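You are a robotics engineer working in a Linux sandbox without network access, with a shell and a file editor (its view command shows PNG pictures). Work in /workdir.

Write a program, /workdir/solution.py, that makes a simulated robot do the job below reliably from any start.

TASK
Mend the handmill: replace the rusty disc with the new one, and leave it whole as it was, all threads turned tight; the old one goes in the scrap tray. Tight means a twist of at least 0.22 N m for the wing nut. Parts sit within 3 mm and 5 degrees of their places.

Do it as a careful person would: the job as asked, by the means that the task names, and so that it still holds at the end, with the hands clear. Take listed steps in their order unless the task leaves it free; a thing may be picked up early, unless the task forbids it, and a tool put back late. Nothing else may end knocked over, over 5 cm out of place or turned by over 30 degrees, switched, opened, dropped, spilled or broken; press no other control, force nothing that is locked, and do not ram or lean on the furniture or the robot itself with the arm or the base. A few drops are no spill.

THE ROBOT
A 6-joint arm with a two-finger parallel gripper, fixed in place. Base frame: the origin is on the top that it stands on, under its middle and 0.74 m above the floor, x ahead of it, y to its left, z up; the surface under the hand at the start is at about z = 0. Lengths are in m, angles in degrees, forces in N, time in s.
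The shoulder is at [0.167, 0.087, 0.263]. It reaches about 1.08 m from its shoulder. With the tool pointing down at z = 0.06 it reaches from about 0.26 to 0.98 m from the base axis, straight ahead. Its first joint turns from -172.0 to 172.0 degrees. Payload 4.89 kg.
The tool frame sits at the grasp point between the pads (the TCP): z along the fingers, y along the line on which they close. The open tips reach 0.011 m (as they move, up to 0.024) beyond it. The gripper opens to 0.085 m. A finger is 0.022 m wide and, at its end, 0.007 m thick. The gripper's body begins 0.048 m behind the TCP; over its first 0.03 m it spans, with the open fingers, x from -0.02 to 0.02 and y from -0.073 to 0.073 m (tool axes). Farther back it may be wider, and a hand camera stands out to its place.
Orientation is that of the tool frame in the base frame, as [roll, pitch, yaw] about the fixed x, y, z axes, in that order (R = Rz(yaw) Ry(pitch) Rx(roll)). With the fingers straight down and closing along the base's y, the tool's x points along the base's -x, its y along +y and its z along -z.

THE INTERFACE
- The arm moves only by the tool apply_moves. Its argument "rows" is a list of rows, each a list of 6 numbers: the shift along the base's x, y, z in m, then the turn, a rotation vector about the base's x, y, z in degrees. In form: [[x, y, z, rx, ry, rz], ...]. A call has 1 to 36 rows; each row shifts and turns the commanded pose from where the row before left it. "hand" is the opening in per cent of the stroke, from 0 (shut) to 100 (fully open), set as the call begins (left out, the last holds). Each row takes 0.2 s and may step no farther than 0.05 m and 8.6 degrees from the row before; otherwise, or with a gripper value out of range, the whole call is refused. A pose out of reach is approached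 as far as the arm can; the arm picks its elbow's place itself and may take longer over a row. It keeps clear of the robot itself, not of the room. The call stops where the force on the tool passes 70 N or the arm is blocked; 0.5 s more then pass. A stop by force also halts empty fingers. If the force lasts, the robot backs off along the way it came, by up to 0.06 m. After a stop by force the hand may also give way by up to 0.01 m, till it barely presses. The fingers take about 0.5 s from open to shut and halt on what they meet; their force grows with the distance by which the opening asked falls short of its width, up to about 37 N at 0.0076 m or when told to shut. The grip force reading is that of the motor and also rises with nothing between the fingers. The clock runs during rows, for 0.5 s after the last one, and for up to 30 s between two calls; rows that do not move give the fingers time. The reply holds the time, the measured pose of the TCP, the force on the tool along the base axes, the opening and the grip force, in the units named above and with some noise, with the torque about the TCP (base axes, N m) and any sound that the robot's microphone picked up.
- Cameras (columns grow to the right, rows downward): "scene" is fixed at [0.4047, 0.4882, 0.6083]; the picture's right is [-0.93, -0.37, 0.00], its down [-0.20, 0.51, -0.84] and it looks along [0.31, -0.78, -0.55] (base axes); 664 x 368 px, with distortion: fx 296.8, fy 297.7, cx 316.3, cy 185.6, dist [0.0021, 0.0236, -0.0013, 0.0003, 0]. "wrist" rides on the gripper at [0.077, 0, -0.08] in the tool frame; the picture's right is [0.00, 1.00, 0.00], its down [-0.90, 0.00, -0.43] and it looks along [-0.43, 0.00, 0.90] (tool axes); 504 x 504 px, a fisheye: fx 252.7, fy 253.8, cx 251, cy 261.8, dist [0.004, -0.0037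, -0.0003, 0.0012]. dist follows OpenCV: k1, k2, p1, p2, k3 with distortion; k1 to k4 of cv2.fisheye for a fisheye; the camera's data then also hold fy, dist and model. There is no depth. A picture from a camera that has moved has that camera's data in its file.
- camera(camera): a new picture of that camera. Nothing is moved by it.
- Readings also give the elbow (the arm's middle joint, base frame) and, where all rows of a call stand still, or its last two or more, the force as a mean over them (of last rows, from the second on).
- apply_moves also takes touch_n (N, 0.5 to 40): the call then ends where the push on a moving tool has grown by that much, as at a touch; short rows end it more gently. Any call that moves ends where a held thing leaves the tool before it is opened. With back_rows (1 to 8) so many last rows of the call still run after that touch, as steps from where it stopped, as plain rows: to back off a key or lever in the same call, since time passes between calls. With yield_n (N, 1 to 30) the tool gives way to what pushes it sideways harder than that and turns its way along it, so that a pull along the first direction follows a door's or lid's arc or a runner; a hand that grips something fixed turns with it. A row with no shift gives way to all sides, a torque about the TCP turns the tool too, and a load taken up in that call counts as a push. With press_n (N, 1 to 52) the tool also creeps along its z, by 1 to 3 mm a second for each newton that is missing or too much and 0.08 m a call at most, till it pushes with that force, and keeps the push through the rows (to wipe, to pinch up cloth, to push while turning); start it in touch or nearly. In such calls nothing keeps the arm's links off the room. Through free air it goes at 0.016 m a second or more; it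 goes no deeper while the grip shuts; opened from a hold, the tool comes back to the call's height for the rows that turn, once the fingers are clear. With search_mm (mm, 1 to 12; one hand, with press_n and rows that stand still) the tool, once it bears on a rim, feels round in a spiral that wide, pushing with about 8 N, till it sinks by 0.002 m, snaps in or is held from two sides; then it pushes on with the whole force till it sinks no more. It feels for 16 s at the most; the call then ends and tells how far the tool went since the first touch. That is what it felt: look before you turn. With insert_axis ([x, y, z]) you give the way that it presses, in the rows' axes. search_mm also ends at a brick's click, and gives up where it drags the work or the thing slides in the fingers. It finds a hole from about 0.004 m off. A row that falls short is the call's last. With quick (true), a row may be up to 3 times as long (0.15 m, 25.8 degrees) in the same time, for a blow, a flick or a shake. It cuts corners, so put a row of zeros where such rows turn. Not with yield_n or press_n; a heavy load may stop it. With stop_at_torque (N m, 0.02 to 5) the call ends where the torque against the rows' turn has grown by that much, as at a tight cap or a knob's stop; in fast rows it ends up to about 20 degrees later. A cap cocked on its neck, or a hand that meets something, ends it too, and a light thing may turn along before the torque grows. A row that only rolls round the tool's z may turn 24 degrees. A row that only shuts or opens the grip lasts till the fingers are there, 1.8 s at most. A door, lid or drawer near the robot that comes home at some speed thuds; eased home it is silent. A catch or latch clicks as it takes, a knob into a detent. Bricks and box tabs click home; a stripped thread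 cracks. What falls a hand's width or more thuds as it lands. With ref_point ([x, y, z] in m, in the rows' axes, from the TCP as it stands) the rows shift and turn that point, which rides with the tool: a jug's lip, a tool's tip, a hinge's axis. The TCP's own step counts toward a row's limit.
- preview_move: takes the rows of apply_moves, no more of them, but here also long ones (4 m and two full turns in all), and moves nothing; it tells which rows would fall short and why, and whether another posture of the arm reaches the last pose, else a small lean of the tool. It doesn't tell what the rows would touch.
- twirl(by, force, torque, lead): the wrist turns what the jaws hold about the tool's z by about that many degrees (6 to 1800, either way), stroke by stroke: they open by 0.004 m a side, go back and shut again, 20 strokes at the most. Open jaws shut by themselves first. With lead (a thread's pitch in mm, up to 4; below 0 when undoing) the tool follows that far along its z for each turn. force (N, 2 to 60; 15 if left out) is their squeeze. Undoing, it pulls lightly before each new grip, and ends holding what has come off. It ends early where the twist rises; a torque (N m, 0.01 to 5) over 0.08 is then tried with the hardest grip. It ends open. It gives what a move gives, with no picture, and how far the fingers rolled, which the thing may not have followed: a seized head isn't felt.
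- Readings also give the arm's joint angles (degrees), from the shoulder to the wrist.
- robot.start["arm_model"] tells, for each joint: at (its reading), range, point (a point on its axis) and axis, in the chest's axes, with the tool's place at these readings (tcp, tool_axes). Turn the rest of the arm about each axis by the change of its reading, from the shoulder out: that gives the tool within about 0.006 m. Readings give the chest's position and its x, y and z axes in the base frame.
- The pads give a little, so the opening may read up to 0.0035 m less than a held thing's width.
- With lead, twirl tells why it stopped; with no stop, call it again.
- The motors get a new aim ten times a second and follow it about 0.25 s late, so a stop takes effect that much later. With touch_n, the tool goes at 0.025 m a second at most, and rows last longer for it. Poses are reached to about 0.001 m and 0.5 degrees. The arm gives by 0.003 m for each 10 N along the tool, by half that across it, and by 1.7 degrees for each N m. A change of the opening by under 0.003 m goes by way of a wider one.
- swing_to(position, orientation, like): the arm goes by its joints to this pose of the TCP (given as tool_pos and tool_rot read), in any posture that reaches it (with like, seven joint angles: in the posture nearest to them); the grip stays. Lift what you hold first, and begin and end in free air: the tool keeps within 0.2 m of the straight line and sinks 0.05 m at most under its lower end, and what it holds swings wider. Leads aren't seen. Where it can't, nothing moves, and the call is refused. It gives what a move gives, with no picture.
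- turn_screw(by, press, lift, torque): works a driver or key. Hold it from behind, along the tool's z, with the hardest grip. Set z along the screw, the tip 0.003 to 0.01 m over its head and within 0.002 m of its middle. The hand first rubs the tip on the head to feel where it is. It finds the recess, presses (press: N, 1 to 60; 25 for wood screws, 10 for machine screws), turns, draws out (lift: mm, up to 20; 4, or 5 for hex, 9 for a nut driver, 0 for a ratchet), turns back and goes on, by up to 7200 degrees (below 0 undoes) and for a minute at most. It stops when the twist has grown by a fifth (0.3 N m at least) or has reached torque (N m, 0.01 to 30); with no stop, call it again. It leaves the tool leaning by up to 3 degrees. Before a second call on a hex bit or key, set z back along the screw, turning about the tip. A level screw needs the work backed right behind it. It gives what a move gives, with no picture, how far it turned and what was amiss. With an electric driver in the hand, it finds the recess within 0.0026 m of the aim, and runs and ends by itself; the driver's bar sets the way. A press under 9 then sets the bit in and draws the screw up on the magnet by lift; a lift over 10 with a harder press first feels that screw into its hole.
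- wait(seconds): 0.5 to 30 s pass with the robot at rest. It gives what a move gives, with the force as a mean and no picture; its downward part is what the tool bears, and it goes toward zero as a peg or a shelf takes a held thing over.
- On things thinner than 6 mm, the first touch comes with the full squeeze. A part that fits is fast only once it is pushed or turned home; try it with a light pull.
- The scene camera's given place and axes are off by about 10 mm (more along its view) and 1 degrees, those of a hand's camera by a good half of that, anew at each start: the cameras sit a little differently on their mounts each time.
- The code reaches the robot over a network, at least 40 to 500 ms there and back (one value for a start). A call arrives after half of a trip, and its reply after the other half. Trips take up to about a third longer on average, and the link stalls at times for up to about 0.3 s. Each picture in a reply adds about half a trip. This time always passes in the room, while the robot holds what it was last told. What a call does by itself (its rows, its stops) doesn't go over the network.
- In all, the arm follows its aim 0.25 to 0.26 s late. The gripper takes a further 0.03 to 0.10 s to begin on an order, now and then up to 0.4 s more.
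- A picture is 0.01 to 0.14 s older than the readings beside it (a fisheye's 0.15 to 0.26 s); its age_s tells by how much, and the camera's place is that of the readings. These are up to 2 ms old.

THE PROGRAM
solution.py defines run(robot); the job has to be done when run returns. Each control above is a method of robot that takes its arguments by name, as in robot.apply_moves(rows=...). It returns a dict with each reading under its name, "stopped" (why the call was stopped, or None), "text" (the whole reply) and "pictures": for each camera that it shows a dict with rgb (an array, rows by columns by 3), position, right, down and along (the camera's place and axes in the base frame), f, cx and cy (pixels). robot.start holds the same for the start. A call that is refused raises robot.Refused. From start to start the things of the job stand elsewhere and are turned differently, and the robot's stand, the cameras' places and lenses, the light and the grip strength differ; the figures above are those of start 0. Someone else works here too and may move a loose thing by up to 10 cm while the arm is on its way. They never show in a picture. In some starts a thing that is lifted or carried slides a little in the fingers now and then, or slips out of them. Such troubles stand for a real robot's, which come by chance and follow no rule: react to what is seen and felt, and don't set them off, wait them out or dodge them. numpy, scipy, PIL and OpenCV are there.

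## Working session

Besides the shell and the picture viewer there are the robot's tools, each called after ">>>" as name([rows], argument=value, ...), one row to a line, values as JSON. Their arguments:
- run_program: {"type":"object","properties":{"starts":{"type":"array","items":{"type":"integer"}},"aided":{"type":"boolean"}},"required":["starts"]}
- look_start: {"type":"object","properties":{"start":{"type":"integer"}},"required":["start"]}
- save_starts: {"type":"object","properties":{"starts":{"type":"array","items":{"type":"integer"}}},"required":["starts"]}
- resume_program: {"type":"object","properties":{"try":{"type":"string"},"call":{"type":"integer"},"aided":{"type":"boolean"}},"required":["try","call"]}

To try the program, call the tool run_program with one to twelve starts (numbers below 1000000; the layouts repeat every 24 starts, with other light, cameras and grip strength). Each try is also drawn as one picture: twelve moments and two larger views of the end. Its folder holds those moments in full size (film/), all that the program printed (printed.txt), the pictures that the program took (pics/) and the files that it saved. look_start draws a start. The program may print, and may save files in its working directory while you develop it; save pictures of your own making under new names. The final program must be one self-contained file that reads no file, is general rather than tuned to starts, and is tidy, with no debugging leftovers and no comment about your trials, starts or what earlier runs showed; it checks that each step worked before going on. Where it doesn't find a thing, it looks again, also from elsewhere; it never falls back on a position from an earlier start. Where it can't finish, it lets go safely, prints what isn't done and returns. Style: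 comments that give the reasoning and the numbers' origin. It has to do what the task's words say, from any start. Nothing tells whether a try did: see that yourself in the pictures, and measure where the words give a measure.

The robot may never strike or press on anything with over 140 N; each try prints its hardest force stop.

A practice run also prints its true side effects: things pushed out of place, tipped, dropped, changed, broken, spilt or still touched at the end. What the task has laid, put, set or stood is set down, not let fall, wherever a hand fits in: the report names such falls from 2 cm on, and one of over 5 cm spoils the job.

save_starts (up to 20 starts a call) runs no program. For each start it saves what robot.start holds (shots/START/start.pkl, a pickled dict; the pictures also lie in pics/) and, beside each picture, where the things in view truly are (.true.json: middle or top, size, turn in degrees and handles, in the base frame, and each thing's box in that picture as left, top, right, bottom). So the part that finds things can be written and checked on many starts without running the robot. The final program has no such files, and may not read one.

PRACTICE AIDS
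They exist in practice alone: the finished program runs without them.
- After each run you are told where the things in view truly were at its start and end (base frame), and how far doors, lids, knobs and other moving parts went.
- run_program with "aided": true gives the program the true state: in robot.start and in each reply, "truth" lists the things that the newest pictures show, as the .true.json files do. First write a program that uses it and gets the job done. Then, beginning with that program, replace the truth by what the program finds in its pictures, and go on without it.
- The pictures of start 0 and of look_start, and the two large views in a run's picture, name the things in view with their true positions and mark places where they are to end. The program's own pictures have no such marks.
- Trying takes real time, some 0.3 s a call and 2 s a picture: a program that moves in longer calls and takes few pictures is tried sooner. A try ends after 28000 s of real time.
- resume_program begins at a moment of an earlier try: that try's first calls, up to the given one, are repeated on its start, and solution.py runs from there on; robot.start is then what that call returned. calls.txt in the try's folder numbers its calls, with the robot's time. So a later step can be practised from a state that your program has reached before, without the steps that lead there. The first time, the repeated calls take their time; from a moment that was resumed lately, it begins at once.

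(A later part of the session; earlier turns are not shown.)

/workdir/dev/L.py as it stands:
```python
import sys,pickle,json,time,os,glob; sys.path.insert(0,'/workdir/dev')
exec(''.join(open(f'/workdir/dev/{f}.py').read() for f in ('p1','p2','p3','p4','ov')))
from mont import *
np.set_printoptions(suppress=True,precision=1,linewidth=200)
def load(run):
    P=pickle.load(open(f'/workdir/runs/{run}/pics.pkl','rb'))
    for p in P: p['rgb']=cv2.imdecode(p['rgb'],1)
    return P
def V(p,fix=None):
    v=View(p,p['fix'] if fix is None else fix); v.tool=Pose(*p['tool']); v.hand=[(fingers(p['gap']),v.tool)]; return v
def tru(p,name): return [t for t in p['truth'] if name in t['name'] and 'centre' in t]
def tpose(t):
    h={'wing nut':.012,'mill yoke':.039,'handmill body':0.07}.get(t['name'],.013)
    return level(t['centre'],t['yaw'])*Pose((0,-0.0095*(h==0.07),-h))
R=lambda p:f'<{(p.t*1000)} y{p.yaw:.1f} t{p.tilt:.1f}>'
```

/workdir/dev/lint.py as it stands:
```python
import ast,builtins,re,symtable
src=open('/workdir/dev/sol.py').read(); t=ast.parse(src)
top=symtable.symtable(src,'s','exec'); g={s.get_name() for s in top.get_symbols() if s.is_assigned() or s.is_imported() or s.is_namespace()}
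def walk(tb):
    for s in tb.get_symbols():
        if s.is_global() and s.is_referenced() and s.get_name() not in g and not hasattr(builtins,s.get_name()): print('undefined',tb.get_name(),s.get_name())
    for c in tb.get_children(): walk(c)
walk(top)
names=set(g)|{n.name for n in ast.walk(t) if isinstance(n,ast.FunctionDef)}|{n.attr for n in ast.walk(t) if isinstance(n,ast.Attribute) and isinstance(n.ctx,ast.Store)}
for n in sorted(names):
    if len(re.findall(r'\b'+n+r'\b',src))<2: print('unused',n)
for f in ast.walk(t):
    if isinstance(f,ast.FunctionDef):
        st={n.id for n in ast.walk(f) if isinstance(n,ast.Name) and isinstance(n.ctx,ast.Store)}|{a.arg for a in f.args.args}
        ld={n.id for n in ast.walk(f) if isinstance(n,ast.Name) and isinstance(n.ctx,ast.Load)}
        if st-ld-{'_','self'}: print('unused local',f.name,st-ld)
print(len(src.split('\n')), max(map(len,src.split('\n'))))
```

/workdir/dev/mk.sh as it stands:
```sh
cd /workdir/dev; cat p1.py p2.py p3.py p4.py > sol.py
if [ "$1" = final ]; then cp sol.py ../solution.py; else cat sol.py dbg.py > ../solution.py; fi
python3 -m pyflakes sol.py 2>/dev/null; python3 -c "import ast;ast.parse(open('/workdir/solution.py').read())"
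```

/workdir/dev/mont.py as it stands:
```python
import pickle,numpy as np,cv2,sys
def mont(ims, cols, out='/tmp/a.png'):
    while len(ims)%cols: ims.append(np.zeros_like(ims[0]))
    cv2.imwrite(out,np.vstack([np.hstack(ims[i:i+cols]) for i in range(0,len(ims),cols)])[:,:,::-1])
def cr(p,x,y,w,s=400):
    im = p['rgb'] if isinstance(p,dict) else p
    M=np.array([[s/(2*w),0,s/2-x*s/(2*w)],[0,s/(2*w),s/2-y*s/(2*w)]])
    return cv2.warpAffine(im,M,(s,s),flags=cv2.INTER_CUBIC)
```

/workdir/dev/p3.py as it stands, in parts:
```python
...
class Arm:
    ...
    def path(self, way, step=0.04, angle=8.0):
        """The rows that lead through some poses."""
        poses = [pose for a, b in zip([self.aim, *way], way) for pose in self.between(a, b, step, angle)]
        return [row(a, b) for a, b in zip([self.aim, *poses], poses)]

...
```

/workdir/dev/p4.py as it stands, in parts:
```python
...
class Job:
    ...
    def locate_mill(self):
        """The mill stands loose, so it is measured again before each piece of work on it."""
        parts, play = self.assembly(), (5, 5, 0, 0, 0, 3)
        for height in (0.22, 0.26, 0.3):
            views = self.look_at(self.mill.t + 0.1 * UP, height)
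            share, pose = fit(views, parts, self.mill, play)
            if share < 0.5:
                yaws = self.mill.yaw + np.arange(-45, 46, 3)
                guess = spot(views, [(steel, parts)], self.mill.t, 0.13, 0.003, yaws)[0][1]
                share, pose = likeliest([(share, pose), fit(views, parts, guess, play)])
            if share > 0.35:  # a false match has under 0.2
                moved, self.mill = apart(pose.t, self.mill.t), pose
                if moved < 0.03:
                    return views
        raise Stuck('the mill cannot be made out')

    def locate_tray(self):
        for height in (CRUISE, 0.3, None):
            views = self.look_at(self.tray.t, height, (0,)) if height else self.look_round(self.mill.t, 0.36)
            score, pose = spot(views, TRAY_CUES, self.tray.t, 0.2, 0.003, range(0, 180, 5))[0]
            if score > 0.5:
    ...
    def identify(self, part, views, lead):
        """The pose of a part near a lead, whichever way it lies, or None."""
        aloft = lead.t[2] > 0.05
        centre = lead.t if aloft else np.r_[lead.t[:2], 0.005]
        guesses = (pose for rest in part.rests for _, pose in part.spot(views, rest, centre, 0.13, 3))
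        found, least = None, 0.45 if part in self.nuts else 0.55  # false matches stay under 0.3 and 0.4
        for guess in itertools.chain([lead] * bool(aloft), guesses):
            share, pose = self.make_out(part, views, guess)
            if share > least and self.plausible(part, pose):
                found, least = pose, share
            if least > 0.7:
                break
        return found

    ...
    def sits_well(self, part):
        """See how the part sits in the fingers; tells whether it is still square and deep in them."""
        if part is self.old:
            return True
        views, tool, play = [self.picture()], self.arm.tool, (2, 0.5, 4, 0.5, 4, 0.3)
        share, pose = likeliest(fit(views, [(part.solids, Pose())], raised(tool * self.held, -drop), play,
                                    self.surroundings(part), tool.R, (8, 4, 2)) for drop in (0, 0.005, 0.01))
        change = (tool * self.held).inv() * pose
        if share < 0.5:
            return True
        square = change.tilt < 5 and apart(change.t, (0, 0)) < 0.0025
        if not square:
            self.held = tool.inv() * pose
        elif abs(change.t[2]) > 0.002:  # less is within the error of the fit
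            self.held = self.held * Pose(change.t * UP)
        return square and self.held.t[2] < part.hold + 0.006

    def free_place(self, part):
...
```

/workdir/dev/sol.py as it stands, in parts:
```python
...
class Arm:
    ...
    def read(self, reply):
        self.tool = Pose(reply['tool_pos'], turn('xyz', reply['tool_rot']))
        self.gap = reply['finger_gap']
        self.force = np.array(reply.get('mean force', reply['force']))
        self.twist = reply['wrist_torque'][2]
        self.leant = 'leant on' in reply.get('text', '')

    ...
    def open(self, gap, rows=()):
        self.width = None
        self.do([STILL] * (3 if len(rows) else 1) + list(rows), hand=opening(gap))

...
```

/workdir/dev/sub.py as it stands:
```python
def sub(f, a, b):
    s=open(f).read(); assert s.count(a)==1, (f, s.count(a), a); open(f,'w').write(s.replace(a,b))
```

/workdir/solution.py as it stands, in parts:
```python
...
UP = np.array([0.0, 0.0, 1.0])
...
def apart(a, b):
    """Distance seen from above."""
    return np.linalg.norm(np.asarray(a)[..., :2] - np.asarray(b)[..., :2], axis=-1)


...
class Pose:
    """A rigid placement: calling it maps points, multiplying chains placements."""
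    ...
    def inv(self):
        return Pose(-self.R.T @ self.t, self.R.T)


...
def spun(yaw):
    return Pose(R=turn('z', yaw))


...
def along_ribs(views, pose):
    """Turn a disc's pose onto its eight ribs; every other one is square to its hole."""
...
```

```bash
cd /workdir/dev; cat > /tmp/e.py <<'E'
import sys; sys.path.insert(0,'/workdir/dev')
from sub import sub
sub('p4.py','''        aloft = lead.t[2] > 0.05
        centre = lead.t if aloft else np.r_[lead.t[:2], 0.005]
''','''        centre = lead.t if lead.t[2] > 0.05 else np.r_[lead.t[:2], 0.005]
''')
sub('p4.py','''        for guess in itertools.chain([lead] * bool(aloft), guesses):
''','''        for guess in itertools.chain(guesses, [lead]):  # the outline shows even where gloss hides the colour
''')
sub('p4.py','''        change = (tool * self.held).inv() * pose
        if share < 0.5:
            return True
        square = change.tilt < 5 and apart(change.t, (0, 0)) < 0.0025
        if not square:
            self.held = tool.inv() * pose
        elif abs(change.t[2]) > 0.002:  # less is within the error of the fit
            self.held = self.held * Pose(change.t * UP)
        return square and self.held.t[2] < part.hold + 0.006
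''','''        if share < 0.5:
            return True
        if part is self.new:
            pose = along_ribs(views, pose)
        change = (tool * self.held).inv() * pose
        if change.tilt > 5 or apart(change.t, (0, 0)) > 0.0025:
            self.held = tool.inv() * pose
            return False
        if abs(change.t[2]) > 0.002:  # less is within the error of the fit, here and below
            self.held = self.held * Pose(change.t * UP)
        if abs(change.yaw) > 3:
            self.held = self.held * spun(change.yaw)
        return self.held.t[2] < part.hold + 0.006
''')
E
python3 /tmp/e.py; sh mk.sh; python3 lint.py; tail -5 ../solution.py; cat p3.py
```

```text
unused __call__
unused __mul__
unused run
1426 109
    try: _run(_Proxy(robot))
    except Exception: print(_tb.format_exc()[-400:])
    finally:
        j = _S['job']; print('t', _S['t'], 'calls', _S['n'])
        _pk.dump(_PICS, open('pics.pkl', 'wb')); _pk.dump({k: v for k, v in vars(j).items() if isinstance(v, np.ndarray)}, open('maps.pkl', 'wb'))


# ---------------------------------------------------------------- the arm

class Stuck(Exception):
    """The job cannot go on."""


class Slipped(Exception):
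    """The held part has left the fingers."""


STILL = [0.0] * 6
DOWN = np.diag([1.0, -1.0, -1.0])
STROKE = 0.085         # of the gripper
UPPER_ARM, FOREARM = 0.425, 0.392  # these and the wrist's offsets are from the arm's model
WRIST_OFFSET = 0.1333  # the wrist runs this far beside the plane of the first joint
ROLL_LIMIT = 170       # the last joint ends at 175
SWING_LIMIT = -101     # some 5 degrees farther to the right the arm meets the robot's body
GIVE = 0.00015         # m for each N across the tool
CRUISE = 0.25          # at this height a held yoke clears the mill


def pointing_down(point, yaw):
    """The tool with its fingers straight down and its camera on the side of yaw."""
    return Pose(point, turn('z', yaw) @ DOWN)


def raised(pose, dz):
    return Pose(pose.t + dz * UP, pose.R)


def at_least(pose, z):
    return raised(pose, max(0, z - pose.t[2]))


def row(a, b):
    return np.r_[b.t - a.t, Rot.from_matrix(b.R @ a.R.T).as_rotvec(degrees=True)]


def roll_rows(angle, step=23):
    """Rows that roll the downward tool clockwise, which is the way to tighten."""
    count = int(abs(angle) / step) + 1
    return [[0, 0, 0, 0, 0, -angle / count]] * count


def opening(gap):
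    return float(np.clip(100 * gap / STROKE, 0, 100))


class Arm:
    """Moves are planned from the commanded pose, aim: each call lands some 0.5 mm off it, at random."""

    def __init__(self, robot):
        self.robot = robot
        self.axis = np.array(robot.start['arm_model']['point'][0][:2])
        self.width = None  # of what the fingers hold
        self.wary = 0.0    # added room for the elbow, once it has met something
        self.keep_to(grid(self.axis, 0.8, 0.005))
        self.read(robot.start)
        self.aim = self.tool

    def read(self, reply):
        self.tool = Pose(reply['tool_pos'], turn('xyz', reply['tool_rot']))
        self.gap = reply['finger_gap']
        self.force = np.array(reply.get('mean force', reply['force']))
        self.twist = reply['wrist_torque'][2]
        self.leant = 'leant on' in reply.get('text', '')

    def outward(self, point):
        return heading(bearing(point[:2] - self.axis))

    def swing(self, point):
        """The first joint's angle with the tool straight over a point."""
        beside = np.arcsin(WRIST_OFFSET / np.maximum(apart(point, self.axis), WRIST_OFFSET))
        return bearing(point[..., :2] - self.axis) - np.degrees(beside)

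    def roll(self, pose):
        """The last joint's angle at a pose of the tool."""
        return wrap(self.swing(pose.t) + 180 - pose.yaw)

    def wrist(self, pose):
        """The middle of the wrist at a pose of the tool, and the height at which the forearm ends."""
        middle = pose((0, 0, -0.242))
        lean = np.arctan2(pose.R[:, 2] @ heading(self.swing(middle)), -pose.R[2, 2])
        return middle, middle[2] - 0.1 * np.sin(lean)

    def rolled(self, point, roll):
        return pointing_down(point, self.swing(point) + 180 - roll)

    def keep_to(self, points):
        """Have the hand swing only over these points, as far as they are in easy reach."""
        self.room = points[(apart(points, self.axis) < 0.8) & (self.swing(points) > SWING_LIMIT)][:, :2]

    def wide(self, pose, more=0.0):
        """The nearest upright pose at which hand and elbow have room to swing.

        The nearer and higher the tool, the farther back the elbow stands. Swung to the right it is
        over the table; otherwise it is behind the foot, where a wall or a pier may be, and has to
        stay nearly over the shoulder.
        """
        back = np.interp(bearing(self.room - self.axis), (-15, 5), (0.11, 0.03))
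        drop = np.sqrt(UPPER_ARM ** 2 - back ** 2) - pose.t[2] + 0.021  # from the elbow to the wrist
        ahead = np.sqrt(np.maximum(FOREARM ** 2 - drop ** 2, 0)) - back + 0.1
        least = np.maximum(np.hypot(ahead, WRIST_OFFSET), 0.3) + self.wary + more
        cost = apart(self.room, pose.t) + 10 * np.maximum(least - apart(self.room, self.axis), 0)
        point = pose.t if cost.min() < 0.004 else np.r_[self.room[cost.argmin()], pose.t[2]]
        return self.rolled(point, self.roll(pose))

    def between(self, a, b, step, angle):
        """Poses after a and up to b that go round the base and never wind the wrist past its end."""
        spin = self.swing(b.t) - self.swing(a.t) - self.roll(b) + self.roll(a)
        ends = np.array([[apart(p.t, self.axis), bearing(self.outward(p.t)), p.t[2], yaw,
                          *Rot.from_matrix(pointing_down(p.t, p.yaw).R.T @ p.R).as_rotvec(degrees=True)]
                         for p, yaw in ((a, a.yaw), (b, a.yaw + spin))])
        change = ends[1] - ends[0]
        length = np.linalg.norm(change[:3] * [1, np.radians(ends[:, 0].max()), 1])
        count = int(np.ceil(max(length / step, (abs(spin) + np.linalg.norm(change[4:])) / angle) - 1e-6))
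        return [pointing_down(np.r_[self.axis, z] + r * heading(side), yaw) * Pose(R=rotation(lean))
                for r, side, z, yaw, *lean in np.linspace(*ends, count + 1)[1:]]

    def path(self, way, step=0.04, angle=8.0):
        """The rows that lead through some poses."""
        poses = [pose for a, b in zip([self.aim, *way], way) for pose in self.between(a, b, step, angle)]
        return [row(a, b) for a, b in zip([self.aim, *poses], poses)]

    def route(self, goal, clear):
        """Waypoints up, across and down, or None if out of reach; clear gives a point's safe height."""
        ends, ways = [self.aim, goal], []
        if apart(self.aim.t, goal.t) < 0.15 and abs(self.roll(goal) - self.roll(self.aim)) < 50:
            height = max(clear(p.t) for p in ends)
            ways.append([at_least(p, height) for p in ends] + [goal])
        low = [at_least(p, clear(p.t)) for p in ends]
        for more in (0, 0.04):
            a, b = (self.wide(at_least(p, CRUISE), more) for p in ends)
            across = [self.wide(p, more) for p in self.between(a, b, 0.2, 120)]
            ways.append([low[0], a, *across, low[1], goal])
        for way in ways:
            rows = np.array(self.path(way, 0.12, 25) + [STILL])
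            if 'would fall short' not in self.robot.preview_move(rows=rows.tolist()):
                return way
        return None

    def do(self, rows, **options):
        """Run rows. Returns why they were stopped, if they were."""
        for first in range(0, len(rows), 36):
            batch = np.array(rows[first:first + 36], float)
            reply = self.robot.apply_moves(rows=batch.tolist(), **options)
            self.read(reply)
            for step in batch:
                self.aim = Pose(self.aim.t + step[:3], rotation(step[3:]) @ self.aim.R)
            miss = abs(row(self.aim, self.tool))
            if reply['stopped'] or 'press_n' in options or miss[:3].max() > 0.008 or miss[3:].max() > 3:
                self.aim = self.tool
            if self.width and self.gap < self.width - 0.004:
                self.width = None
                raise Slipped
            if reply['stopped']:
                return reply['stopped']
        return None

    def travel(self, goal, clear, tries=3, **options):
        """Go to a pose; tells whether the arm got there."""
        for _ in range(tries):
            way = self.route(goal, clear)
            if way is None:
                break
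            step = 0.025 if self.width else 0.04  # what slips out of a slow hand is apt to land upright
            stopped = self.do(self.path(way, step) + [STILL], **options)
            if self.leant or stopped and 'held thing' not in stopped:  # never push on
                if self.tool.tilt < 160:  # a leaning hand brings the forearm low
                    self.shift(0.08 * UP, touch_n=15)
                    break
                self.wary += 0.03
                if self.wary > 0.1 or self.shift(0.03 * self.outward(self.tool.t), 0.01, touch_n=15):
                    raise Stuck('something is in the way of the arm')
            elif not stopped and np.linalg.norm(self.tool.t - goal.t) < 0.008:
                self.aim = Pose(0.75 * self.aim.t + 0.25 * self.tool.t, self.aim.R)  # errors don't pile up
                return True
        return False

    def shift(self, vector, step=0.02, still=0, **options):
        count = int(np.linalg.norm(vector) / step) + 1
        return self.do([[*(np.array(vector) / count), 0, 0, 0]] * count + [STILL] * still, **options)

    def feel_down(self, distance, force=3, step=0.004):
        """Go down till the tool touches; tells whether it did."""
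        start = self.aim
        touched = bool(self.shift(-distance * UP, step, touch_n=force))
        if touched:
            self.aim = raised(start, self.tool.t[2] - start.t[2])
        return touched

    def weigh(self):
        self.do([STILL] * 3)
        return self.force

    def open(self, gap, rows=()):
        self.width = None
        self.do([STILL] * (3 if len(rows) else 1) + list(rows), hand=opening(gap))

    def grip(self, width):
        """Close on something of a known width, with the full squeeze; tells whether it is there."""
        self.do([STILL] * 3, hand=opening(width - 0.012))
        if self.gap > width + 0.003:  # the fingers may be slow to start
            self.do([STILL] * 2)
        self.width = width if abs(self.gap - width) < 0.003 else None
        return bool(self.width)
```

>>> run_program(starts=[1070,1009,134,1038], aided=true)

```text
start 1070: the program ran to its end; ended at 928 s after 502 calls; force stops 0; side effects: none; picture: runs/041_start1070/film.png
truly, at the start (base frame, m): handmill body middle [0.268, -0.346, 0.07], turned -70.0 degrees; new disc middle [0.427, -0.024, 0.023], turned 69.0 degrees; mill yoke middle [0.258, -0.349, 0.117], turned -70.0 degrees; wing nut middle [0.236, -0.289, 0.14], turned -70.0 degrees; wing nut middle [0.28, -0.41, 0.14], turned -70.0 degrees; rusty disc middle [0.258, -0.349, 0.099], turned -70.0 degrees; scrap tray top [0.212, -0.625, 0.004], turned -73.0 degrees; mill leaflet middle [0.564, -0.628, 0.133], turned -94.0 degrees; scrap tray middle [0.212, -0.625, 0.014], turned -73.0 degrees
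truly, at the end (base frame, m): handmill body middle [0.267, -0.345, 0.07], turned -70.0 degrees; new disc middle [0.258, -0.348, 0.099], turned 20.0 degrees; mill yoke middle [0.259, -0.348, 0.117], turned -70.0 degrees; wing nut middle [0.236, -0.288, 0.14], turned -54.0 degrees; wing nut middle [0.28, -0.409, 0.14], turned 144.0 degrees; rusty disc middle [0.209, -0.626, 0.017], turned -90.0 degrees; scrap tray top [0.212, -0.625, 0.004], turned -73.0 degrees; scrap tray middle [0.212, -0.625, 0.014], turned -73.0 degrees; mill leaflet middle [0.564, -0.628, 0.133], turned -94.0 degrees
A wing nut is turned tight with 0.66 N m.
A wing nut is turned tight with 0.59 N m.
The mill is mended.
t 928.3 calls 502

start 1009: the program ran to its end; ended at 760 s after 443 calls; force stops 0; side effects: none; picture: runs/041_start1009/film.png
truly, at the start (base frame, m): handmill body middle [0.446, -0.07, 0.07], turned -76.0 degrees; new disc middle [0.297, 0.171, 0.023], turned 9.0 degrees; mill yoke middle [0.436, -0.072, 0.117], turned -76.0 degrees; wing nut middle [0.421, -0.01, 0.14], turned -76.0 degrees; wing nut middle [0.451, -0.134, 0.14], turned -76.0 degrees; rusty disc middle [0.436, -0.072, 0.099], turned -76.0 degrees; scrap tray top [0.624, -0.293, 0.004], turned -63.0 degrees; mill leaflet middle [0.794, -0.006, 0.133], turned -45.0 degrees
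truly, at the end (base frame, m): handmill body middle [0.444, -0.069, 0.07], turned -76.0 degrees; new disc middle [0.435, -0.071, 0.099], turned -76.0 degrees; mill yoke middle [0.433, -0.072, 0.117], turned -76.0 degrees; wing nut middle [0.419, -0.01, 0.14], turned -161.0 degrees; wing nut middle [0.45, -0.134, 0.14], turned -175.0 degrees; rusty disc middle [0.623, -0.292, 0.017], turned -60.0 degrees; scrap tray top [0.624, -0.293, 0.004], turned -63.0 degrees; scrap tray middle [0.624, -0.293, 0.014], turned -63.0 degrees; mill leaflet middle [0.794, -0.006, 0.133], turned -45.0 degrees
A wing nut is turned tight with 0.64 N m.
A wing nut is turned tight with 0.54 N m.
The mill is mended.
t 759.7 calls 443

start 134: the program ran to its end; ended at 751 s after 436 calls; force stops 0; side effects: none; picture: runs/041_start134/film.png
truly, at the start (base frame, m): handmill body middle [0.268, -0.346, 0.07], turned -70.0 degrees; new disc middle [0.427, -0.024, 0.023], turned 69.0 degrees; mill yoke middle [0.258, -0.35, 0.117], turned -70.0 degrees; wing nut middle [0.236, -0.289, 0.14], turned -70.0 degrees; wing nut middle [0.28, -0.41, 0.14], turned -70.0 degrees; rusty disc middle [0.258, -0.35, 0.099], turned -70.0 degrees; scrap tray top [0.212, -0.626, 0.004], turned -73.0 degrees; mill parts board middle [0.402, -0.002, 0.005], turned -98.0 degrees
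truly, at the end (base frame, m): handmill body middle [0.267, -0.346, 0.07], turned -70.0 degrees; new disc middle [0.258, -0.35, 0.099], turned 19.0 degrees; mill yoke middle [0.258, -0.35, 0.117], turned -70.0 degrees; wing nut middle [0.236, -0.289, 0.14], turned -42.0 degrees; wing nut middle [0.28, -0.409, 0.14], turned 140.0 degrees; rusty disc middle [0.213, -0.625, 0.017], turned -60.0 degrees; scrap tray top [0.212, -0.626, 0.004], turned -73.0 degrees; scrap tray middle [0.212, -0.626, 0.014], turned -73.0 degrees; mill leaflet middle [0.564, -0.628, 0.133], turned -94.0 degrees
A wing nut is turned tight with 0.69 N m.
A wing nut is turned tight with 0.70 N m.
The mill is mended.
t 750.8 calls 436

start 1038: the program ran to its end; ended at 780 s after 479 calls; force stops 0; side effects: none; picture: runs/041_start1038/film.png
truly, at the start (base frame, m): handmill body middle [0.307, 0.162, 0.07], turned -127.0 degrees; new disc middle [0.37, 0.434, 0.023], turned 79.0 degrees; mill yoke middle [0.299, 0.168, 0.117], turned -127.0 degrees; wing nut middle [0.337, 0.219, 0.14], turned -127.0 degrees; wing nut middle [0.261, 0.117, 0.14], turned -127.0 degrees; rusty disc middle [0.299, 0.168, 0.099], turned -127.0 degrees; scrap tray top [0.283, -0.161, 0.004], turned -99.0 degrees; mill leaflet middle [0.578, -0.105, 0.133], turned -91.0 degrees
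truly, at the end (base frame, m): handmill body middle [0.306, 0.162, 0.07], turned -126.0 degrees; new disc middle [0.298, 0.168, 0.099], turned 54.0 degrees; mill yoke middle [0.298, 0.167, 0.117], turned -126.0 degrees; wing nut middle [0.336, 0.22, 0.14], turned -120.0 degrees; wing nut middle [0.26, 0.116, 0.14], turned -136.0 degrees; rusty disc middle [0.299, -0.164, 0.017], turned 149.0 degrees; scrap tray top [0.283, -0.161, 0.004], turned -99.0 degrees; mill parts board middle [0.229, 0.496, 0.005], turned -97.0 degrees
A wing nut is turned tight with 0.56 N m.
A wing nut is turned tight with 0.52 N m.
The mill is mended.
t 780.0 calls 479
```

```bash
cd /workdir/dev; sh mk.sh final; python3 lint.py; cp ../solution.py final_042.py; tail -4 ../solution.py; grep -nE "truth|pickle|open\(|_log|start[0-9]" ../solution.py
```

```text
unused __call__
unused __mul__
unused run
1426 109


def run(robot):
    Job(robot).mend()
660:    def open(self, gap, rows=()):
876:        self.arm.open(STROKE)
1014:        self.arm.open((self.arm.width or part.width) + 0.016)
1134:        self.arm.open(part.width + 0.018)
1188:            arm.open(0.056, [[*(point - arm.aim.t), 0, 0, 0]] + roll_rows(roll - arm.roll(arm.aim)))
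1398:        arm.open(min(arm.gap + 0.016, STROKE))
```

>>> run_program(starts=[4008,4009,4010,4011,4012,4013,4014,4015,4016,4017,4018,4019])

```text
start 4008: the program ran to its end; ended at 781 s after 487 calls; force stops 0; side effects: none; picture: runs/042_start4008/film.png
truly, at the start (base frame, m): handmill body middle [0.326, -0.073, 0.07], turned -172.0 degrees; new disc middle [0.732, 0.078, 0.023], turned 100.0 degrees; mill yoke middle [0.325, -0.064, 0.117], turned -172.0 degrees; wing nut middle [0.388, -0.054, 0.14], turned -172.0 degrees; wing nut middle [0.261, -0.073, 0.14], turned -172.0 degrees; rusty disc middle [0.325, -0.064, 0.099], turned -172.0 degrees; scrap tray top [0.109, -0.283, 0.004], turned -164.0 degrees; mill leaflet middle [0.314, -0.506, 0.133], turned -136.0 degrees; scrap tray middle [0.109, -0.283, 0.014], turned -164.0 degrees
truly, at the end (base frame, m): handmill body middle [0.327, -0.073, 0.07], turned -169.0 degrees; new disc middle [0.325, -0.064, 0.099], turned 11.0 degrees; mill yoke middle [0.326, -0.063, 0.117], turned -170.0 degrees; wing nut middle [0.388, -0.052, 0.14], turned -169.0 degrees; wing nut middle [0.262, -0.075, 0.14], turned -7.0 degrees; rusty disc middle [0.114, -0.281, 0.017], turned 30.0 degrees; scrap tray top [0.109, -0.283, 0.004], turned -164.0 degrees; mill parts board middle [0.669, 0.076, 0.005], turned -113.0 degrees
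A wing nut is turned tight with 0.74 N m.
A wing nut is turned tight with 0.59 N m.
The mill is mended.

start 4009: the program ran to its end; ended at 799 s after 438 calls; force stops 0; side effects: none; picture: runs/042_start4009/film.png
truly, at the start (base frame, m): handmill body middle [0.446, -0.07, 0.07], turned -76.0 degrees; new disc middle [0.297, 0.171, 0.023], turned 9.0 degrees; mill yoke middle [0.436, -0.072, 0.117], turned -76.0 degrees; wing nut middle [0.421, -0.01, 0.14], turned -76.0 degrees; wing nut middle [0.451, -0.134, 0.14], turned -76.0 degrees; rusty disc middle [0.436, -0.072, 0.099], turned -76.0 degrees; scrap tray top [0.624, -0.293, 0.004], turned -63.0 degrees; mill leaflet middle [0.794, -0.006, 0.133], turned -45.0 degrees
truly, at the end (base frame, m): handmill body middle [0.445, -0.069, 0.07], turned -76.0 degrees; new disc middle [0.435, -0.072, 0.099], turned -76.0 degrees; mill yoke middle [0.435, -0.072, 0.117], turned -76.0 degrees; wing nut middle [0.419, -0.01, 0.14], turned -163.0 degrees; wing nut middle [0.45, -0.134, 0.14], turned -174.0 degrees; rusty disc middle [0.624, -0.292, 0.017], turned -57.0 degrees; scrap tray top [0.624, -0.293, 0.004], turned -63.0 degrees; scrap tray middle [0.624, -0.293, 0.014], turned -63.0 degrees; mill leaflet middle [0.794, -0.006, 0.133], turned -45.0 degrees
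A wing nut is turned tight with 0.56 N m.
A wing nut is turned tight with 0.51 N m.
The mill is mended.

start 4010: the program ran to its end; ended at 754 s after 435 calls; force stops 0; side effects: none; picture: runs/042_start4010/film.png
truly, at the start (base frame, m): handmill body middle [0.166, 0.496, 0.07], turned 45.0 degrees; new disc middle [0.043, 0.36, 0.013], turned 9.0 degrees; mill yoke middle [0.173, 0.489, 0.117], turned 45.0 degrees; wing nut middle [0.127, 0.444, 0.14], turned 45.0 degrees; wing nut middle [0.218, 0.534, 0.14], turned 45.0 degrees; rusty disc middle [0.173, 0.489, 0.099], turned 45.0 degrees; scrap tray top [0.335, 0.69, 0.004], turned 18.0 degrees; mill parts board middle [-0.141, 0.286, 0.005], turned 45.0 degrees; mill leaflet middle [0.122, 0.927, 0.133], turned 38.0 degrees
truly, at the end (base frame, m): handmill body middle [0.165, 0.496, 0.07], turned 45.0 degrees; new disc middle [0.172, 0.489, 0.099], turned 45.0 degrees; mill yoke middle [0.173, 0.489, 0.117], turned 45.0 degrees; wing nut middle [0.127, 0.444, 0.14], turned 101.0 degrees; wing nut middle [0.218, 0.534, 0.14], turned -78.0 degrees; rusty disc middle [0.336, 0.69, 0.017], turned 60.0 degrees; scrap tray top [0.335, 0.69, 0.004], turned 18.0 degrees; scrap tray middle [0.335, 0.69, 0.014], turned 18.0 degrees; mill leaflet middle [0.122, 0.927, 0.133], turned 38.0 degrees
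A wing nut is turned tight with 0.74 N m.
A wing nut is turned tight with 0.61 N m.
The mill is mended.

start 4011: the program ran to its end; ended at 732 s after 438 calls; force stops 0; side effects: none; picture: runs/042_start4011/film.png
truly, at the start (base frame, m): handmill body middle [0.275, -0.312, 0.07], turned -92.0 degrees; new disc middle [0.403, -0.05, 0.023], turned -170.0 degrees; mill yoke middle [0.265, -0.312, 0.117], turned -92.0 degrees; wing nut middle [0.268, -0.248, 0.14], turned -92.0 degrees; wing nut middle [0.262, -0.376, 0.14], turned -92.0 degrees; rusty disc middle [0.265, -0.312, 0.099], turned -92.0 degrees; scrap tray top [0.219, -0.594, 0.004], turned -61.0 degrees; scrap tray middle [0.219, -0.594, 0.014], turned -61.0 degrees; mill leaflet middle [0.568, -0.525, 0.133], turned -94.0 degrees
truly, at the end (base frame, m): handmill body middle [0.275, -0.311, 0.07], turned -92.0 degrees; new disc middle [0.265, -0.311, 0.099], turned 178.0 degrees; mill yoke middle [0.265, -0.311, 0.117], turned -92.0 degrees; wing nut middle [0.267, -0.247, 0.14], turned 144.0 degrees; wing nut middle [0.262, -0.375, 0.14], turned 138.0 degrees; rusty disc middle [0.218, -0.594, 0.017], turned -90.0 degrees; scrap tray top [0.219, -0.594, 0.004], turned -61.0 degrees; mill leaflet middle [0.568, -0.525, 0.133], turned -94.0 degrees; scrap tray middle [0.219, -0.594, 0.014], turned -61.0 degrees
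A wing nut is turned tight with 0.68 N m.
A wing nut is turned tight with 0.52 N m.
The mill is mended.

start 4012: the program ran to its end; ended at 965 s after 442 calls; force stops 0; side effects: none; picture: runs/042_start4012/film.png
truly, at the start (base frame, m): handmill body middle [0.406, 0.01, 0.07], turned -43.0 degrees; new disc middle [0.322, 0.319, 0.023], turned 118.0 degrees; mill yoke middle [0.399, 0.003, 0.117], turned -43.0 degrees; wing nut middle [0.352, 0.046, 0.14], turned -43.0 degrees; wing nut middle [0.445, -0.041, 0.14], turned -43.0 degrees; rusty disc middle [0.399, 0.003, 0.099], turned -43.0 degrees; scrap tray top [0.571, -0.211, 0.004], turned -17.0 degrees; scrap tray middle [0.571, -0.211, 0.014], turned -17.0 degrees
truly, at the end (base frame, m): handmill body middle [0.404, 0.01, 0.07], turned -43.0 degrees; new disc middle [0.397, 0.002, 0.099], turned 47.0 degrees; mill yoke middle [0.398, 0.002, 0.117], turned -43.0 degrees; wing nut middle [0.35, 0.046, 0.14], turned -161.0 degrees; wing nut middle [0.444, -0.041, 0.14], turned -165.0 degrees; rusty disc middle [0.568, -0.211, 0.017], turned -60.0 degrees; scrap tray top [0.571, -0.211, 0.004], turned -17.0 degrees; scrap tray middle [0.571, -0.211, 0.014], turned -17.0 degrees; mill leaflet middle [0.823, -0.091, 0.133], turned -43.0 degrees
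A wing nut is turned tight with 0.72 N m.
A wing nut is turned tight with 0.61 N m.
The mill is mended.

start 4013: the program ran to its end; ended at 898 s after 493 calls; force stops 0; side effects: none; picture: runs/042_start4013/film.png
truly, at the start (base frame, m): handmill body middle [0.342, 0.011, 0.07], turned -165.0 degrees; new disc middle [0.558, 0.185, 0.022], turned -28.0 degrees; mill yoke middle [0.339, 0.02, 0.117], turned -165.0 degrees; wing nut middle [0.401, 0.037, 0.14], turned -165.0 degrees; wing nut middle [0.277, 0.004, 0.14], turned -165.0 degrees; rusty disc middle [0.339, 0.02, 0.099], turned -165.0 degrees; scrap tray top [0.214, -0.245, 0.004], turned -144.0 degrees; mill parts board middle [0.608, 0.32, 0.005], turned -125.0 degrees
truly, at the end (base frame, m): handmill body middle [0.344, 0.012, 0.07], turned -163.0 degrees; new disc middle [0.342, 0.021, 0.099], turned -73.0 degrees; mill yoke middle [0.342, 0.022, 0.117], turned -163.0 degrees; wing nut middle [0.403, 0.04, 0.14], turned 27.0 degrees; wing nut middle [0.28, 0.003, 0.14], turned 14.0 degrees; rusty disc middle [0.222, -0.242, 0.017], turned 150.0 degrees; scrap tray top [0.214, -0.245, 0.004], turned -144.0 degrees; mill leaflet middle [0.408, -0.38, 0.133], turned -133.0 degrees; scrap tray middle [0.214, -0.245, 0.014], turned -144.0 degrees
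A wing nut is turned tight with 0.69 N m.
A wing nut is turned tight with 0.64 N m.
The mill is mended.

start 4014: the program ran to its end; ended at 345 s after 181 calls; force stops 2, the hardest at 70 N; side effects: none; picture: runs/042_start4014/film.png
truly, at the start (base frame, m): handmill body middle [0.307, 0.162, 0.07], turned -127.0 degrees; new disc middle [0.37, 0.434, 0.023], turned 79.0 degrees; mill yoke middle [0.299, 0.168, 0.117], turned -127.0 degrees; wing nut middle [0.337, 0.219, 0.14], turned -127.0 degrees; wing nut middle [0.261, 0.117, 0.14], turned -127.0 degrees; rusty disc middle [0.299, 0.168, 0.099], turned -127.0 degrees; scrap tray top [0.283, -0.161, 0.004], turned -99.0 degrees
truly, at the end (base frame, m): handmill body middle [0.317, 0.17, 0.07], turned -129.0 degrees; new disc middle [0.37, 0.434, 0.023], turned 79.0 degrees; mill yoke middle [0.309, 0.176, 0.117], turned -129.0 degrees; wing nut middle [0.339, 0.56, 0.022], turned -60.0 degrees; wing nut middle [0.547, 0.129, 0.012], turned -143.0 degrees; rusty disc middle [0.309, 0.176, 0.099], turned -129.0 degrees; scrap tray top [0.283, -0.161, 0.004], turned -99.0 degrees; mill leaflet middle [0.593, -0.105, 0.133], turned -93.0 degrees
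Stopped, as something is in the way of the arm. Not done: take a wing nut off, take the yoke off, scrap the rusty disc, fit the new disc, turn it square, put the yoke back, screw a wing nut tight, screw a wing nut tight, leave the mill whole in its place.

start 4015: the program ran to its end; ended at 797 s after 434 calls; force stops 0; side effects: none; picture: runs/042_start4015/film.png
truly, at the start (base frame, m): handmill body middle [0.49, -0.143, 0.07], turned -39.0 degrees; new disc middle [0.429, 0.105, 0.021], turned 102.0 degrees; mill yoke middle [0.484, -0.151, 0.117], turned -39.0 degrees; wing nut middle [0.434, -0.11, 0.14], turned -39.0 degrees; wing nut middle [0.534, -0.191, 0.14], turned -39.0 degrees; rusty disc middle [0.484, -0.151, 0.099], turned -39.0 degrees; scrap tray top [0.714, -0.36, 0.004], turned -65.0 degrees
truly, at the end (base frame, m): handmill body middle [0.49, -0.143, 0.07], turned -39.0 degrees; new disc middle [0.483, -0.151, 0.099], turned 51.0 degrees; mill yoke middle [0.484, -0.15, 0.117], turned -39.0 degrees; wing nut middle [0.434, -0.11, 0.14], turned 4.0 degrees; wing nut middle [0.533, -0.191, 0.14], turned -175.0 degrees; rusty disc middle [0.715, -0.359, 0.017], turned -30.0 degrees; scrap tray top [0.714, -0.36, 0.004], turned -65.0 degrees; mill leaflet middle [0.851, -0.107, 0.133], turned -37.0 degrees; scrap tray middle [0.714, -0.36, 0.014], turned -65.0 degrees
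A wing nut is turned tight with 0.61 N m.
A wing nut is turned tight with 0.52 N m.
The mill is mended.

start 4016: the program ran to its end; ended at 786 s after 454 calls; force stops 0; side effects: none; picture: runs/042_start4016/film.png
truly, at the start (base frame, m): handmill body middle [0.36, -0.213, 0.07], turned 142.0 degrees; new disc middle [0.772, -0.344, 0.023], turned -100.0 degrees; mill yoke middle [0.366, -0.205, 0.117], turned 142.0 degrees; wing nut middle [0.416, -0.244, 0.14], turned 142.0 degrees; wing nut middle [0.315, -0.165, 0.14], turned 142.0 degrees; rusty disc middle [0.366, -0.205, 0.099], turned 142.0 degrees; scrap tray top [0.072, -0.278, 0.004], turned -170.0 degrees; mill leaflet middle [0.06, -0.55, 0.133], turned 174.0 degrees; scrap tray middle [0.072, -0.278, 0.014], turned -170.0 degrees
truly, at the end (base frame, m): handmill body middle [0.359, -0.212, 0.07], turned 142.0 degrees; new disc middle [0.366, -0.204, 0.099], turned -128.0 degrees; mill yoke middle [0.367, -0.205, 0.117], turned 142.0 degrees; wing nut middle [0.416, -0.244, 0.14], turned 170.0 degrees; wing nut middle [0.315, -0.164, 0.14], turned -20.0 degrees; rusty disc middle [0.104, -0.288, 0.017], turned -30.0 degrees; scrap tray top [0.072, -0.278, 0.004], turned -170.0 degrees; scrap tray middle [0.072, -0.278, 0.014], turned -170.0 degrees
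A wing nut is turned tight with 0.55 N m.
A wing nut is turned tight with 0.61 N m.
The mill is mended.

start 4017: the program ran to its end; ended at 736 s after 434 calls; force stops 0; side effects: none; picture: runs/042_start4017/film.png
truly, at the start (base frame, m): handmill body middle [0.445, -0.071, 0.07], turned -10.0 degrees; new disc middle [0.283, 0.257, 0.023], turned 15.0 degrees; mill yoke middle [0.443, -0.081, 0.117], turned -10.0 degrees; wing nut middle [0.38, -0.069, 0.14], turned -10.0 degrees; wing nut middle [0.506, -0.092, 0.14], turned -10.0 degrees; rusty disc middle [0.443, -0.081, 0.099], turned -10.0 degrees; scrap tray top [0.643, -0.26, 0.004], turned -44.0 degrees
truly, at the end (base frame, m): handmill body middle [0.444, -0.07, 0.07], turned -11.0 degrees; new disc middle [0.443, -0.08, 0.099], turned -11.0 degrees; mill yoke middle [0.441, -0.08, 0.117], turned -11.0 degrees; wing nut middle [0.379, -0.068, 0.14], turned -180.0 degrees; wing nut middle [0.505, -0.092, 0.14], turned -179.0 degrees; rusty disc middle [0.642, -0.261, 0.017], turned 0.0 degrees; scrap tray top [0.643, -0.26, 0.004], turned -44.0 degrees; scrap tray middle [0.643, -0.26, 0.014], turned -44.0 degrees; mill leaflet middle [0.853, -0.066, 0.133], turned -41.0 degrees
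A wing nut is turned tight with 0.64 N m.
A wing nut is turned tight with 0.63 N m.
The mill is mended.

start 4018: the program ran to its end; ended at 731 s after 442 calls; force stops 0; side effects: none; picture: runs/042_start4018/film.png
truly, at the start (base frame, m): handmill body middle [0.371, -0.293, 0.07], turned -158.0 degrees; new disc middle [0.67, -0.317, 0.023], turned 24.0 degrees; mill yoke middle [0.368, -0.283, 0.117], turned -158.0 degrees; wing nut middle [0.427, -0.26, 0.14], turned -158.0 degrees; wing nut middle [0.308, -0.307, 0.14], turned -158.0 degrees; rusty disc middle [0.368, -0.283, 0.099], turned -158.0 degrees; scrap tray top [0.117, -0.284, 0.004], turned -165.0 degrees; scrap tray middle [0.117, -0.284, 0.014], turned -165.0 degrees; mill leaflet middle [0.089, -0.579, 0.133], turned 180.0 degrees
truly, at the end (base frame, m): handmill body middle [0.371, -0.292, 0.07], turned -159.0 degrees; new disc middle [0.367, -0.284, 0.099], turned 22.0 degrees; mill yoke middle [0.367, -0.284, 0.117], turned -159.0 degrees; wing nut middle [0.427, -0.26, 0.14], turned -13.0 degrees; wing nut middle [0.308, -0.306, 0.14], turned 152.0 degrees; rusty disc middle [0.116, -0.283, 0.017], turned 150.0 degrees; scrap tray top [0.117, -0.284, 0.004], turned -165.0 degrees; scrap tray middle [0.117, -0.284, 0.014], turned -165.0 degrees; mill leaflet middle [0.089, -0.579, 0.133], turned 180.0 degrees
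A wing nut is turned tight with 0.71 N m.
A wing nut is turned tight with 0.64 N m.
The mill is mended.

start 4019: the program ran to its end; ended at 730 s after 438 calls; force stops 0; side effects: none; picture: runs/042_start4019/film.png
truly, at the start (base frame, m): handmill body middle [0.408, 0.211, 0.07], turned 27.0 degrees; new disc middle [0.071, 0.412, 0.023], turned -52.0 degrees; mill yoke middle [0.413, 0.202, 0.117], turned 27.0 degrees; wing nut middle [0.356, 0.173, 0.14], turned 27.0 degrees; wing nut middle [0.47, 0.231, 0.14], turned 27.0 degrees; rusty disc middle [0.413, 0.202, 0.099], turned 27.0 degrees; scrap tray top [0.672, 0.232, 0.004], turned 17.0 degrees; scrap tray middle [0.672, 0.232, 0.014], turned 17.0 degrees
truly, at the end (base frame, m): handmill body middle [0.408, 0.211, 0.07], turned 27.0 degrees; new disc middle [0.412, 0.202, 0.099], turned -64.0 degrees; mill yoke middle [0.413, 0.202, 0.117], turned 27.0 degrees; wing nut middle [0.355, 0.173, 0.14], turned 49.0 degrees; wing nut middle [0.469, 0.23, 0.14], turned -128.0 degrees; rusty disc middle [0.672, 0.232, 0.017], turned 30.0 degrees; scrap tray top [0.672, 0.232, 0.004], turned 17.0 degrees; scrap tray middle [0.672, 0.232, 0.014], turned 17.0 degrees; mill leaflet middle [0.707, 0.517, 0.133], turned -10.0 degrees
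A wing nut is turned tight with 0.52 N m.
A wing nut is turned tight with 0.67 N m.
The mill is mended.
```

View /workdir/runs/042_start4014/film.png

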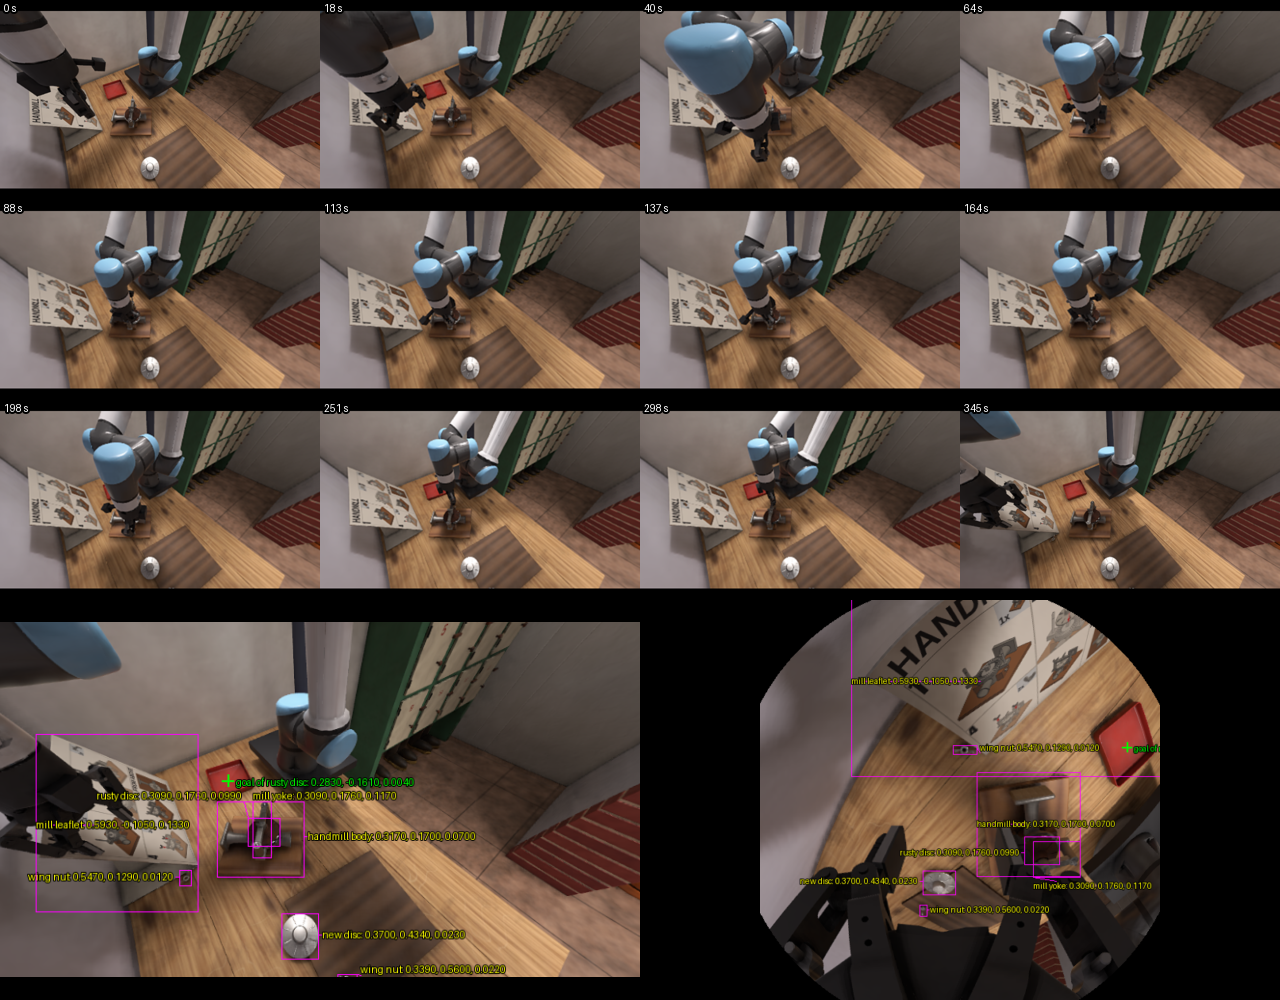

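```bash
cd /workdir/runs/042_start4014; ls . pics film; tail -42 calls.txt | cut -c1-330
```

```text
.:
calls.txt
film
film.png
pics
printed.txt
solution.py

film:
00_0s.png
01_18s.png
02_40s.png
03_64s.png
04_88s.png
05_113s.png
06_137s.png
07_164s.png
08_198s.png
09_251s.png
10_298s.png
11_345s.png

pics:
000_scene.json
000_scene.png
000_wrist.json
000_wrist.png
005_wrist.json
005_wrist.png
008_wrist.json
008_wrist.png
012_wrist.json
012_wrist.png
015_wrist.json
015_wrist.png
019_wrist.json
019_wrist.png
023_wrist.json
023_wrist.png
026_wrist.json
026_wrist.png
030_wrist.json
030_wrist.png
033_wrist.json
033_wrist.png
037_wrist.json
037_wrist.png
040_wrist.json
040_wrist.png
057_wrist.json
057_wrist.png
060_wrist.json
060_wrist.png
063_wrist.json
063_wrist.png
067_wrist.json
067_wrist.png
070_wrist.json
070_wrist.png
073_wrist.json
073_wrist.png
129_wrist.json
129_wrist.png
139_wrist.json
139_wrist.png
143_wrist.json
143_wrist.png
146_wrist.json
146_wrist.png
149_wrist.json
149_wrist.png
200_wrist.json
200_wrist.png
205_wrist.json
205_wrist.png
140 246.2 s apply_moves
141 250.0 s apply_moves
142 251.4 s apply_moves
143 254.4 s apply_moves
144 257.9 s apply_moves
145 259.3 s apply_moves
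146 262.3 s apply_moves
147 265.6 s apply_moves
148 267.0 s apply_moves
149 270.0 s apply_moves
150 273.7 s apply_moves
151 275.2 s apply_moves
152 278.2 s apply_moves
153 281.6 s apply_moves
154 283.0 s apply_moves
155 286.1 s apply_moves
156 289.7 s apply_moves
157 291.2 s apply_moves
158 294.2 s apply_moves
159 297.9 s apply_moves
160 299.4 s apply_moves
161 302.4 s apply_moves
162 306.1 s apply_moves
163 307.7 s apply_moves
164 310.7 s apply_moves
165 312.2 s apply_moves
166 313.8 s apply_moves
167 313.9 s camera
168 314.6 s preview_move
169 314.8 s preview_move
170 320.4 s apply_moves
171 321.5 s apply_moves
172 321.6 s camera
173 322.3 s preview_move
174 322.4 s preview_move
175 324.4 s apply_moves
176 325.6 s apply_moves
177 333.0 s apply_moves
178 340.9 s apply_moves
179 341.9 s apply_moves
180 343.0 s apply_moves
181 344.9 s apply_moves
```

```bash
cd /workdir/dev; cat ../runs/042_start4014/pics/005_wrist.json; cat > raw.py <<'E'
def raw(run):
    out=[]
    for f in sorted(glob.glob(f'/workdir/runs/{run}/pics/*_wrist.json')):
        p=json.load(open(f)); p['rgb']=cv2.imread(f[:-4]+'png')[:,:,::-1].copy(); p['n']=int(os.path.basename(f)[:3])
        for k in ('position','right','down','along'): p[k]=np.array(p[k])
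        out.append(p)
    return out
E
cat > /tmp/a.py <<'E'
exec(open('L.py').read()); exec(open('raw.py').read())
P=raw('042_start4014')
mont([p['rgb'] for p in P[1:10]],3)
E
python3 /tmp/a.py
```

```text
{"position": [0.4608, 0.3472, 0.4092], "right": [0.9392, -0.3433, 0.0016], "down": [-0.3106, -0.8477, 0.4299], "along": [-0.1463, -0.4043, -0.9028], "f": 252.7, "cx": 251.0, "cy": 261.8, "fy": 253.8, "dist": [0.004, -0.0037, -0.0003, 0.0012], "model": "fisheye", "age_s": 0.173}
```

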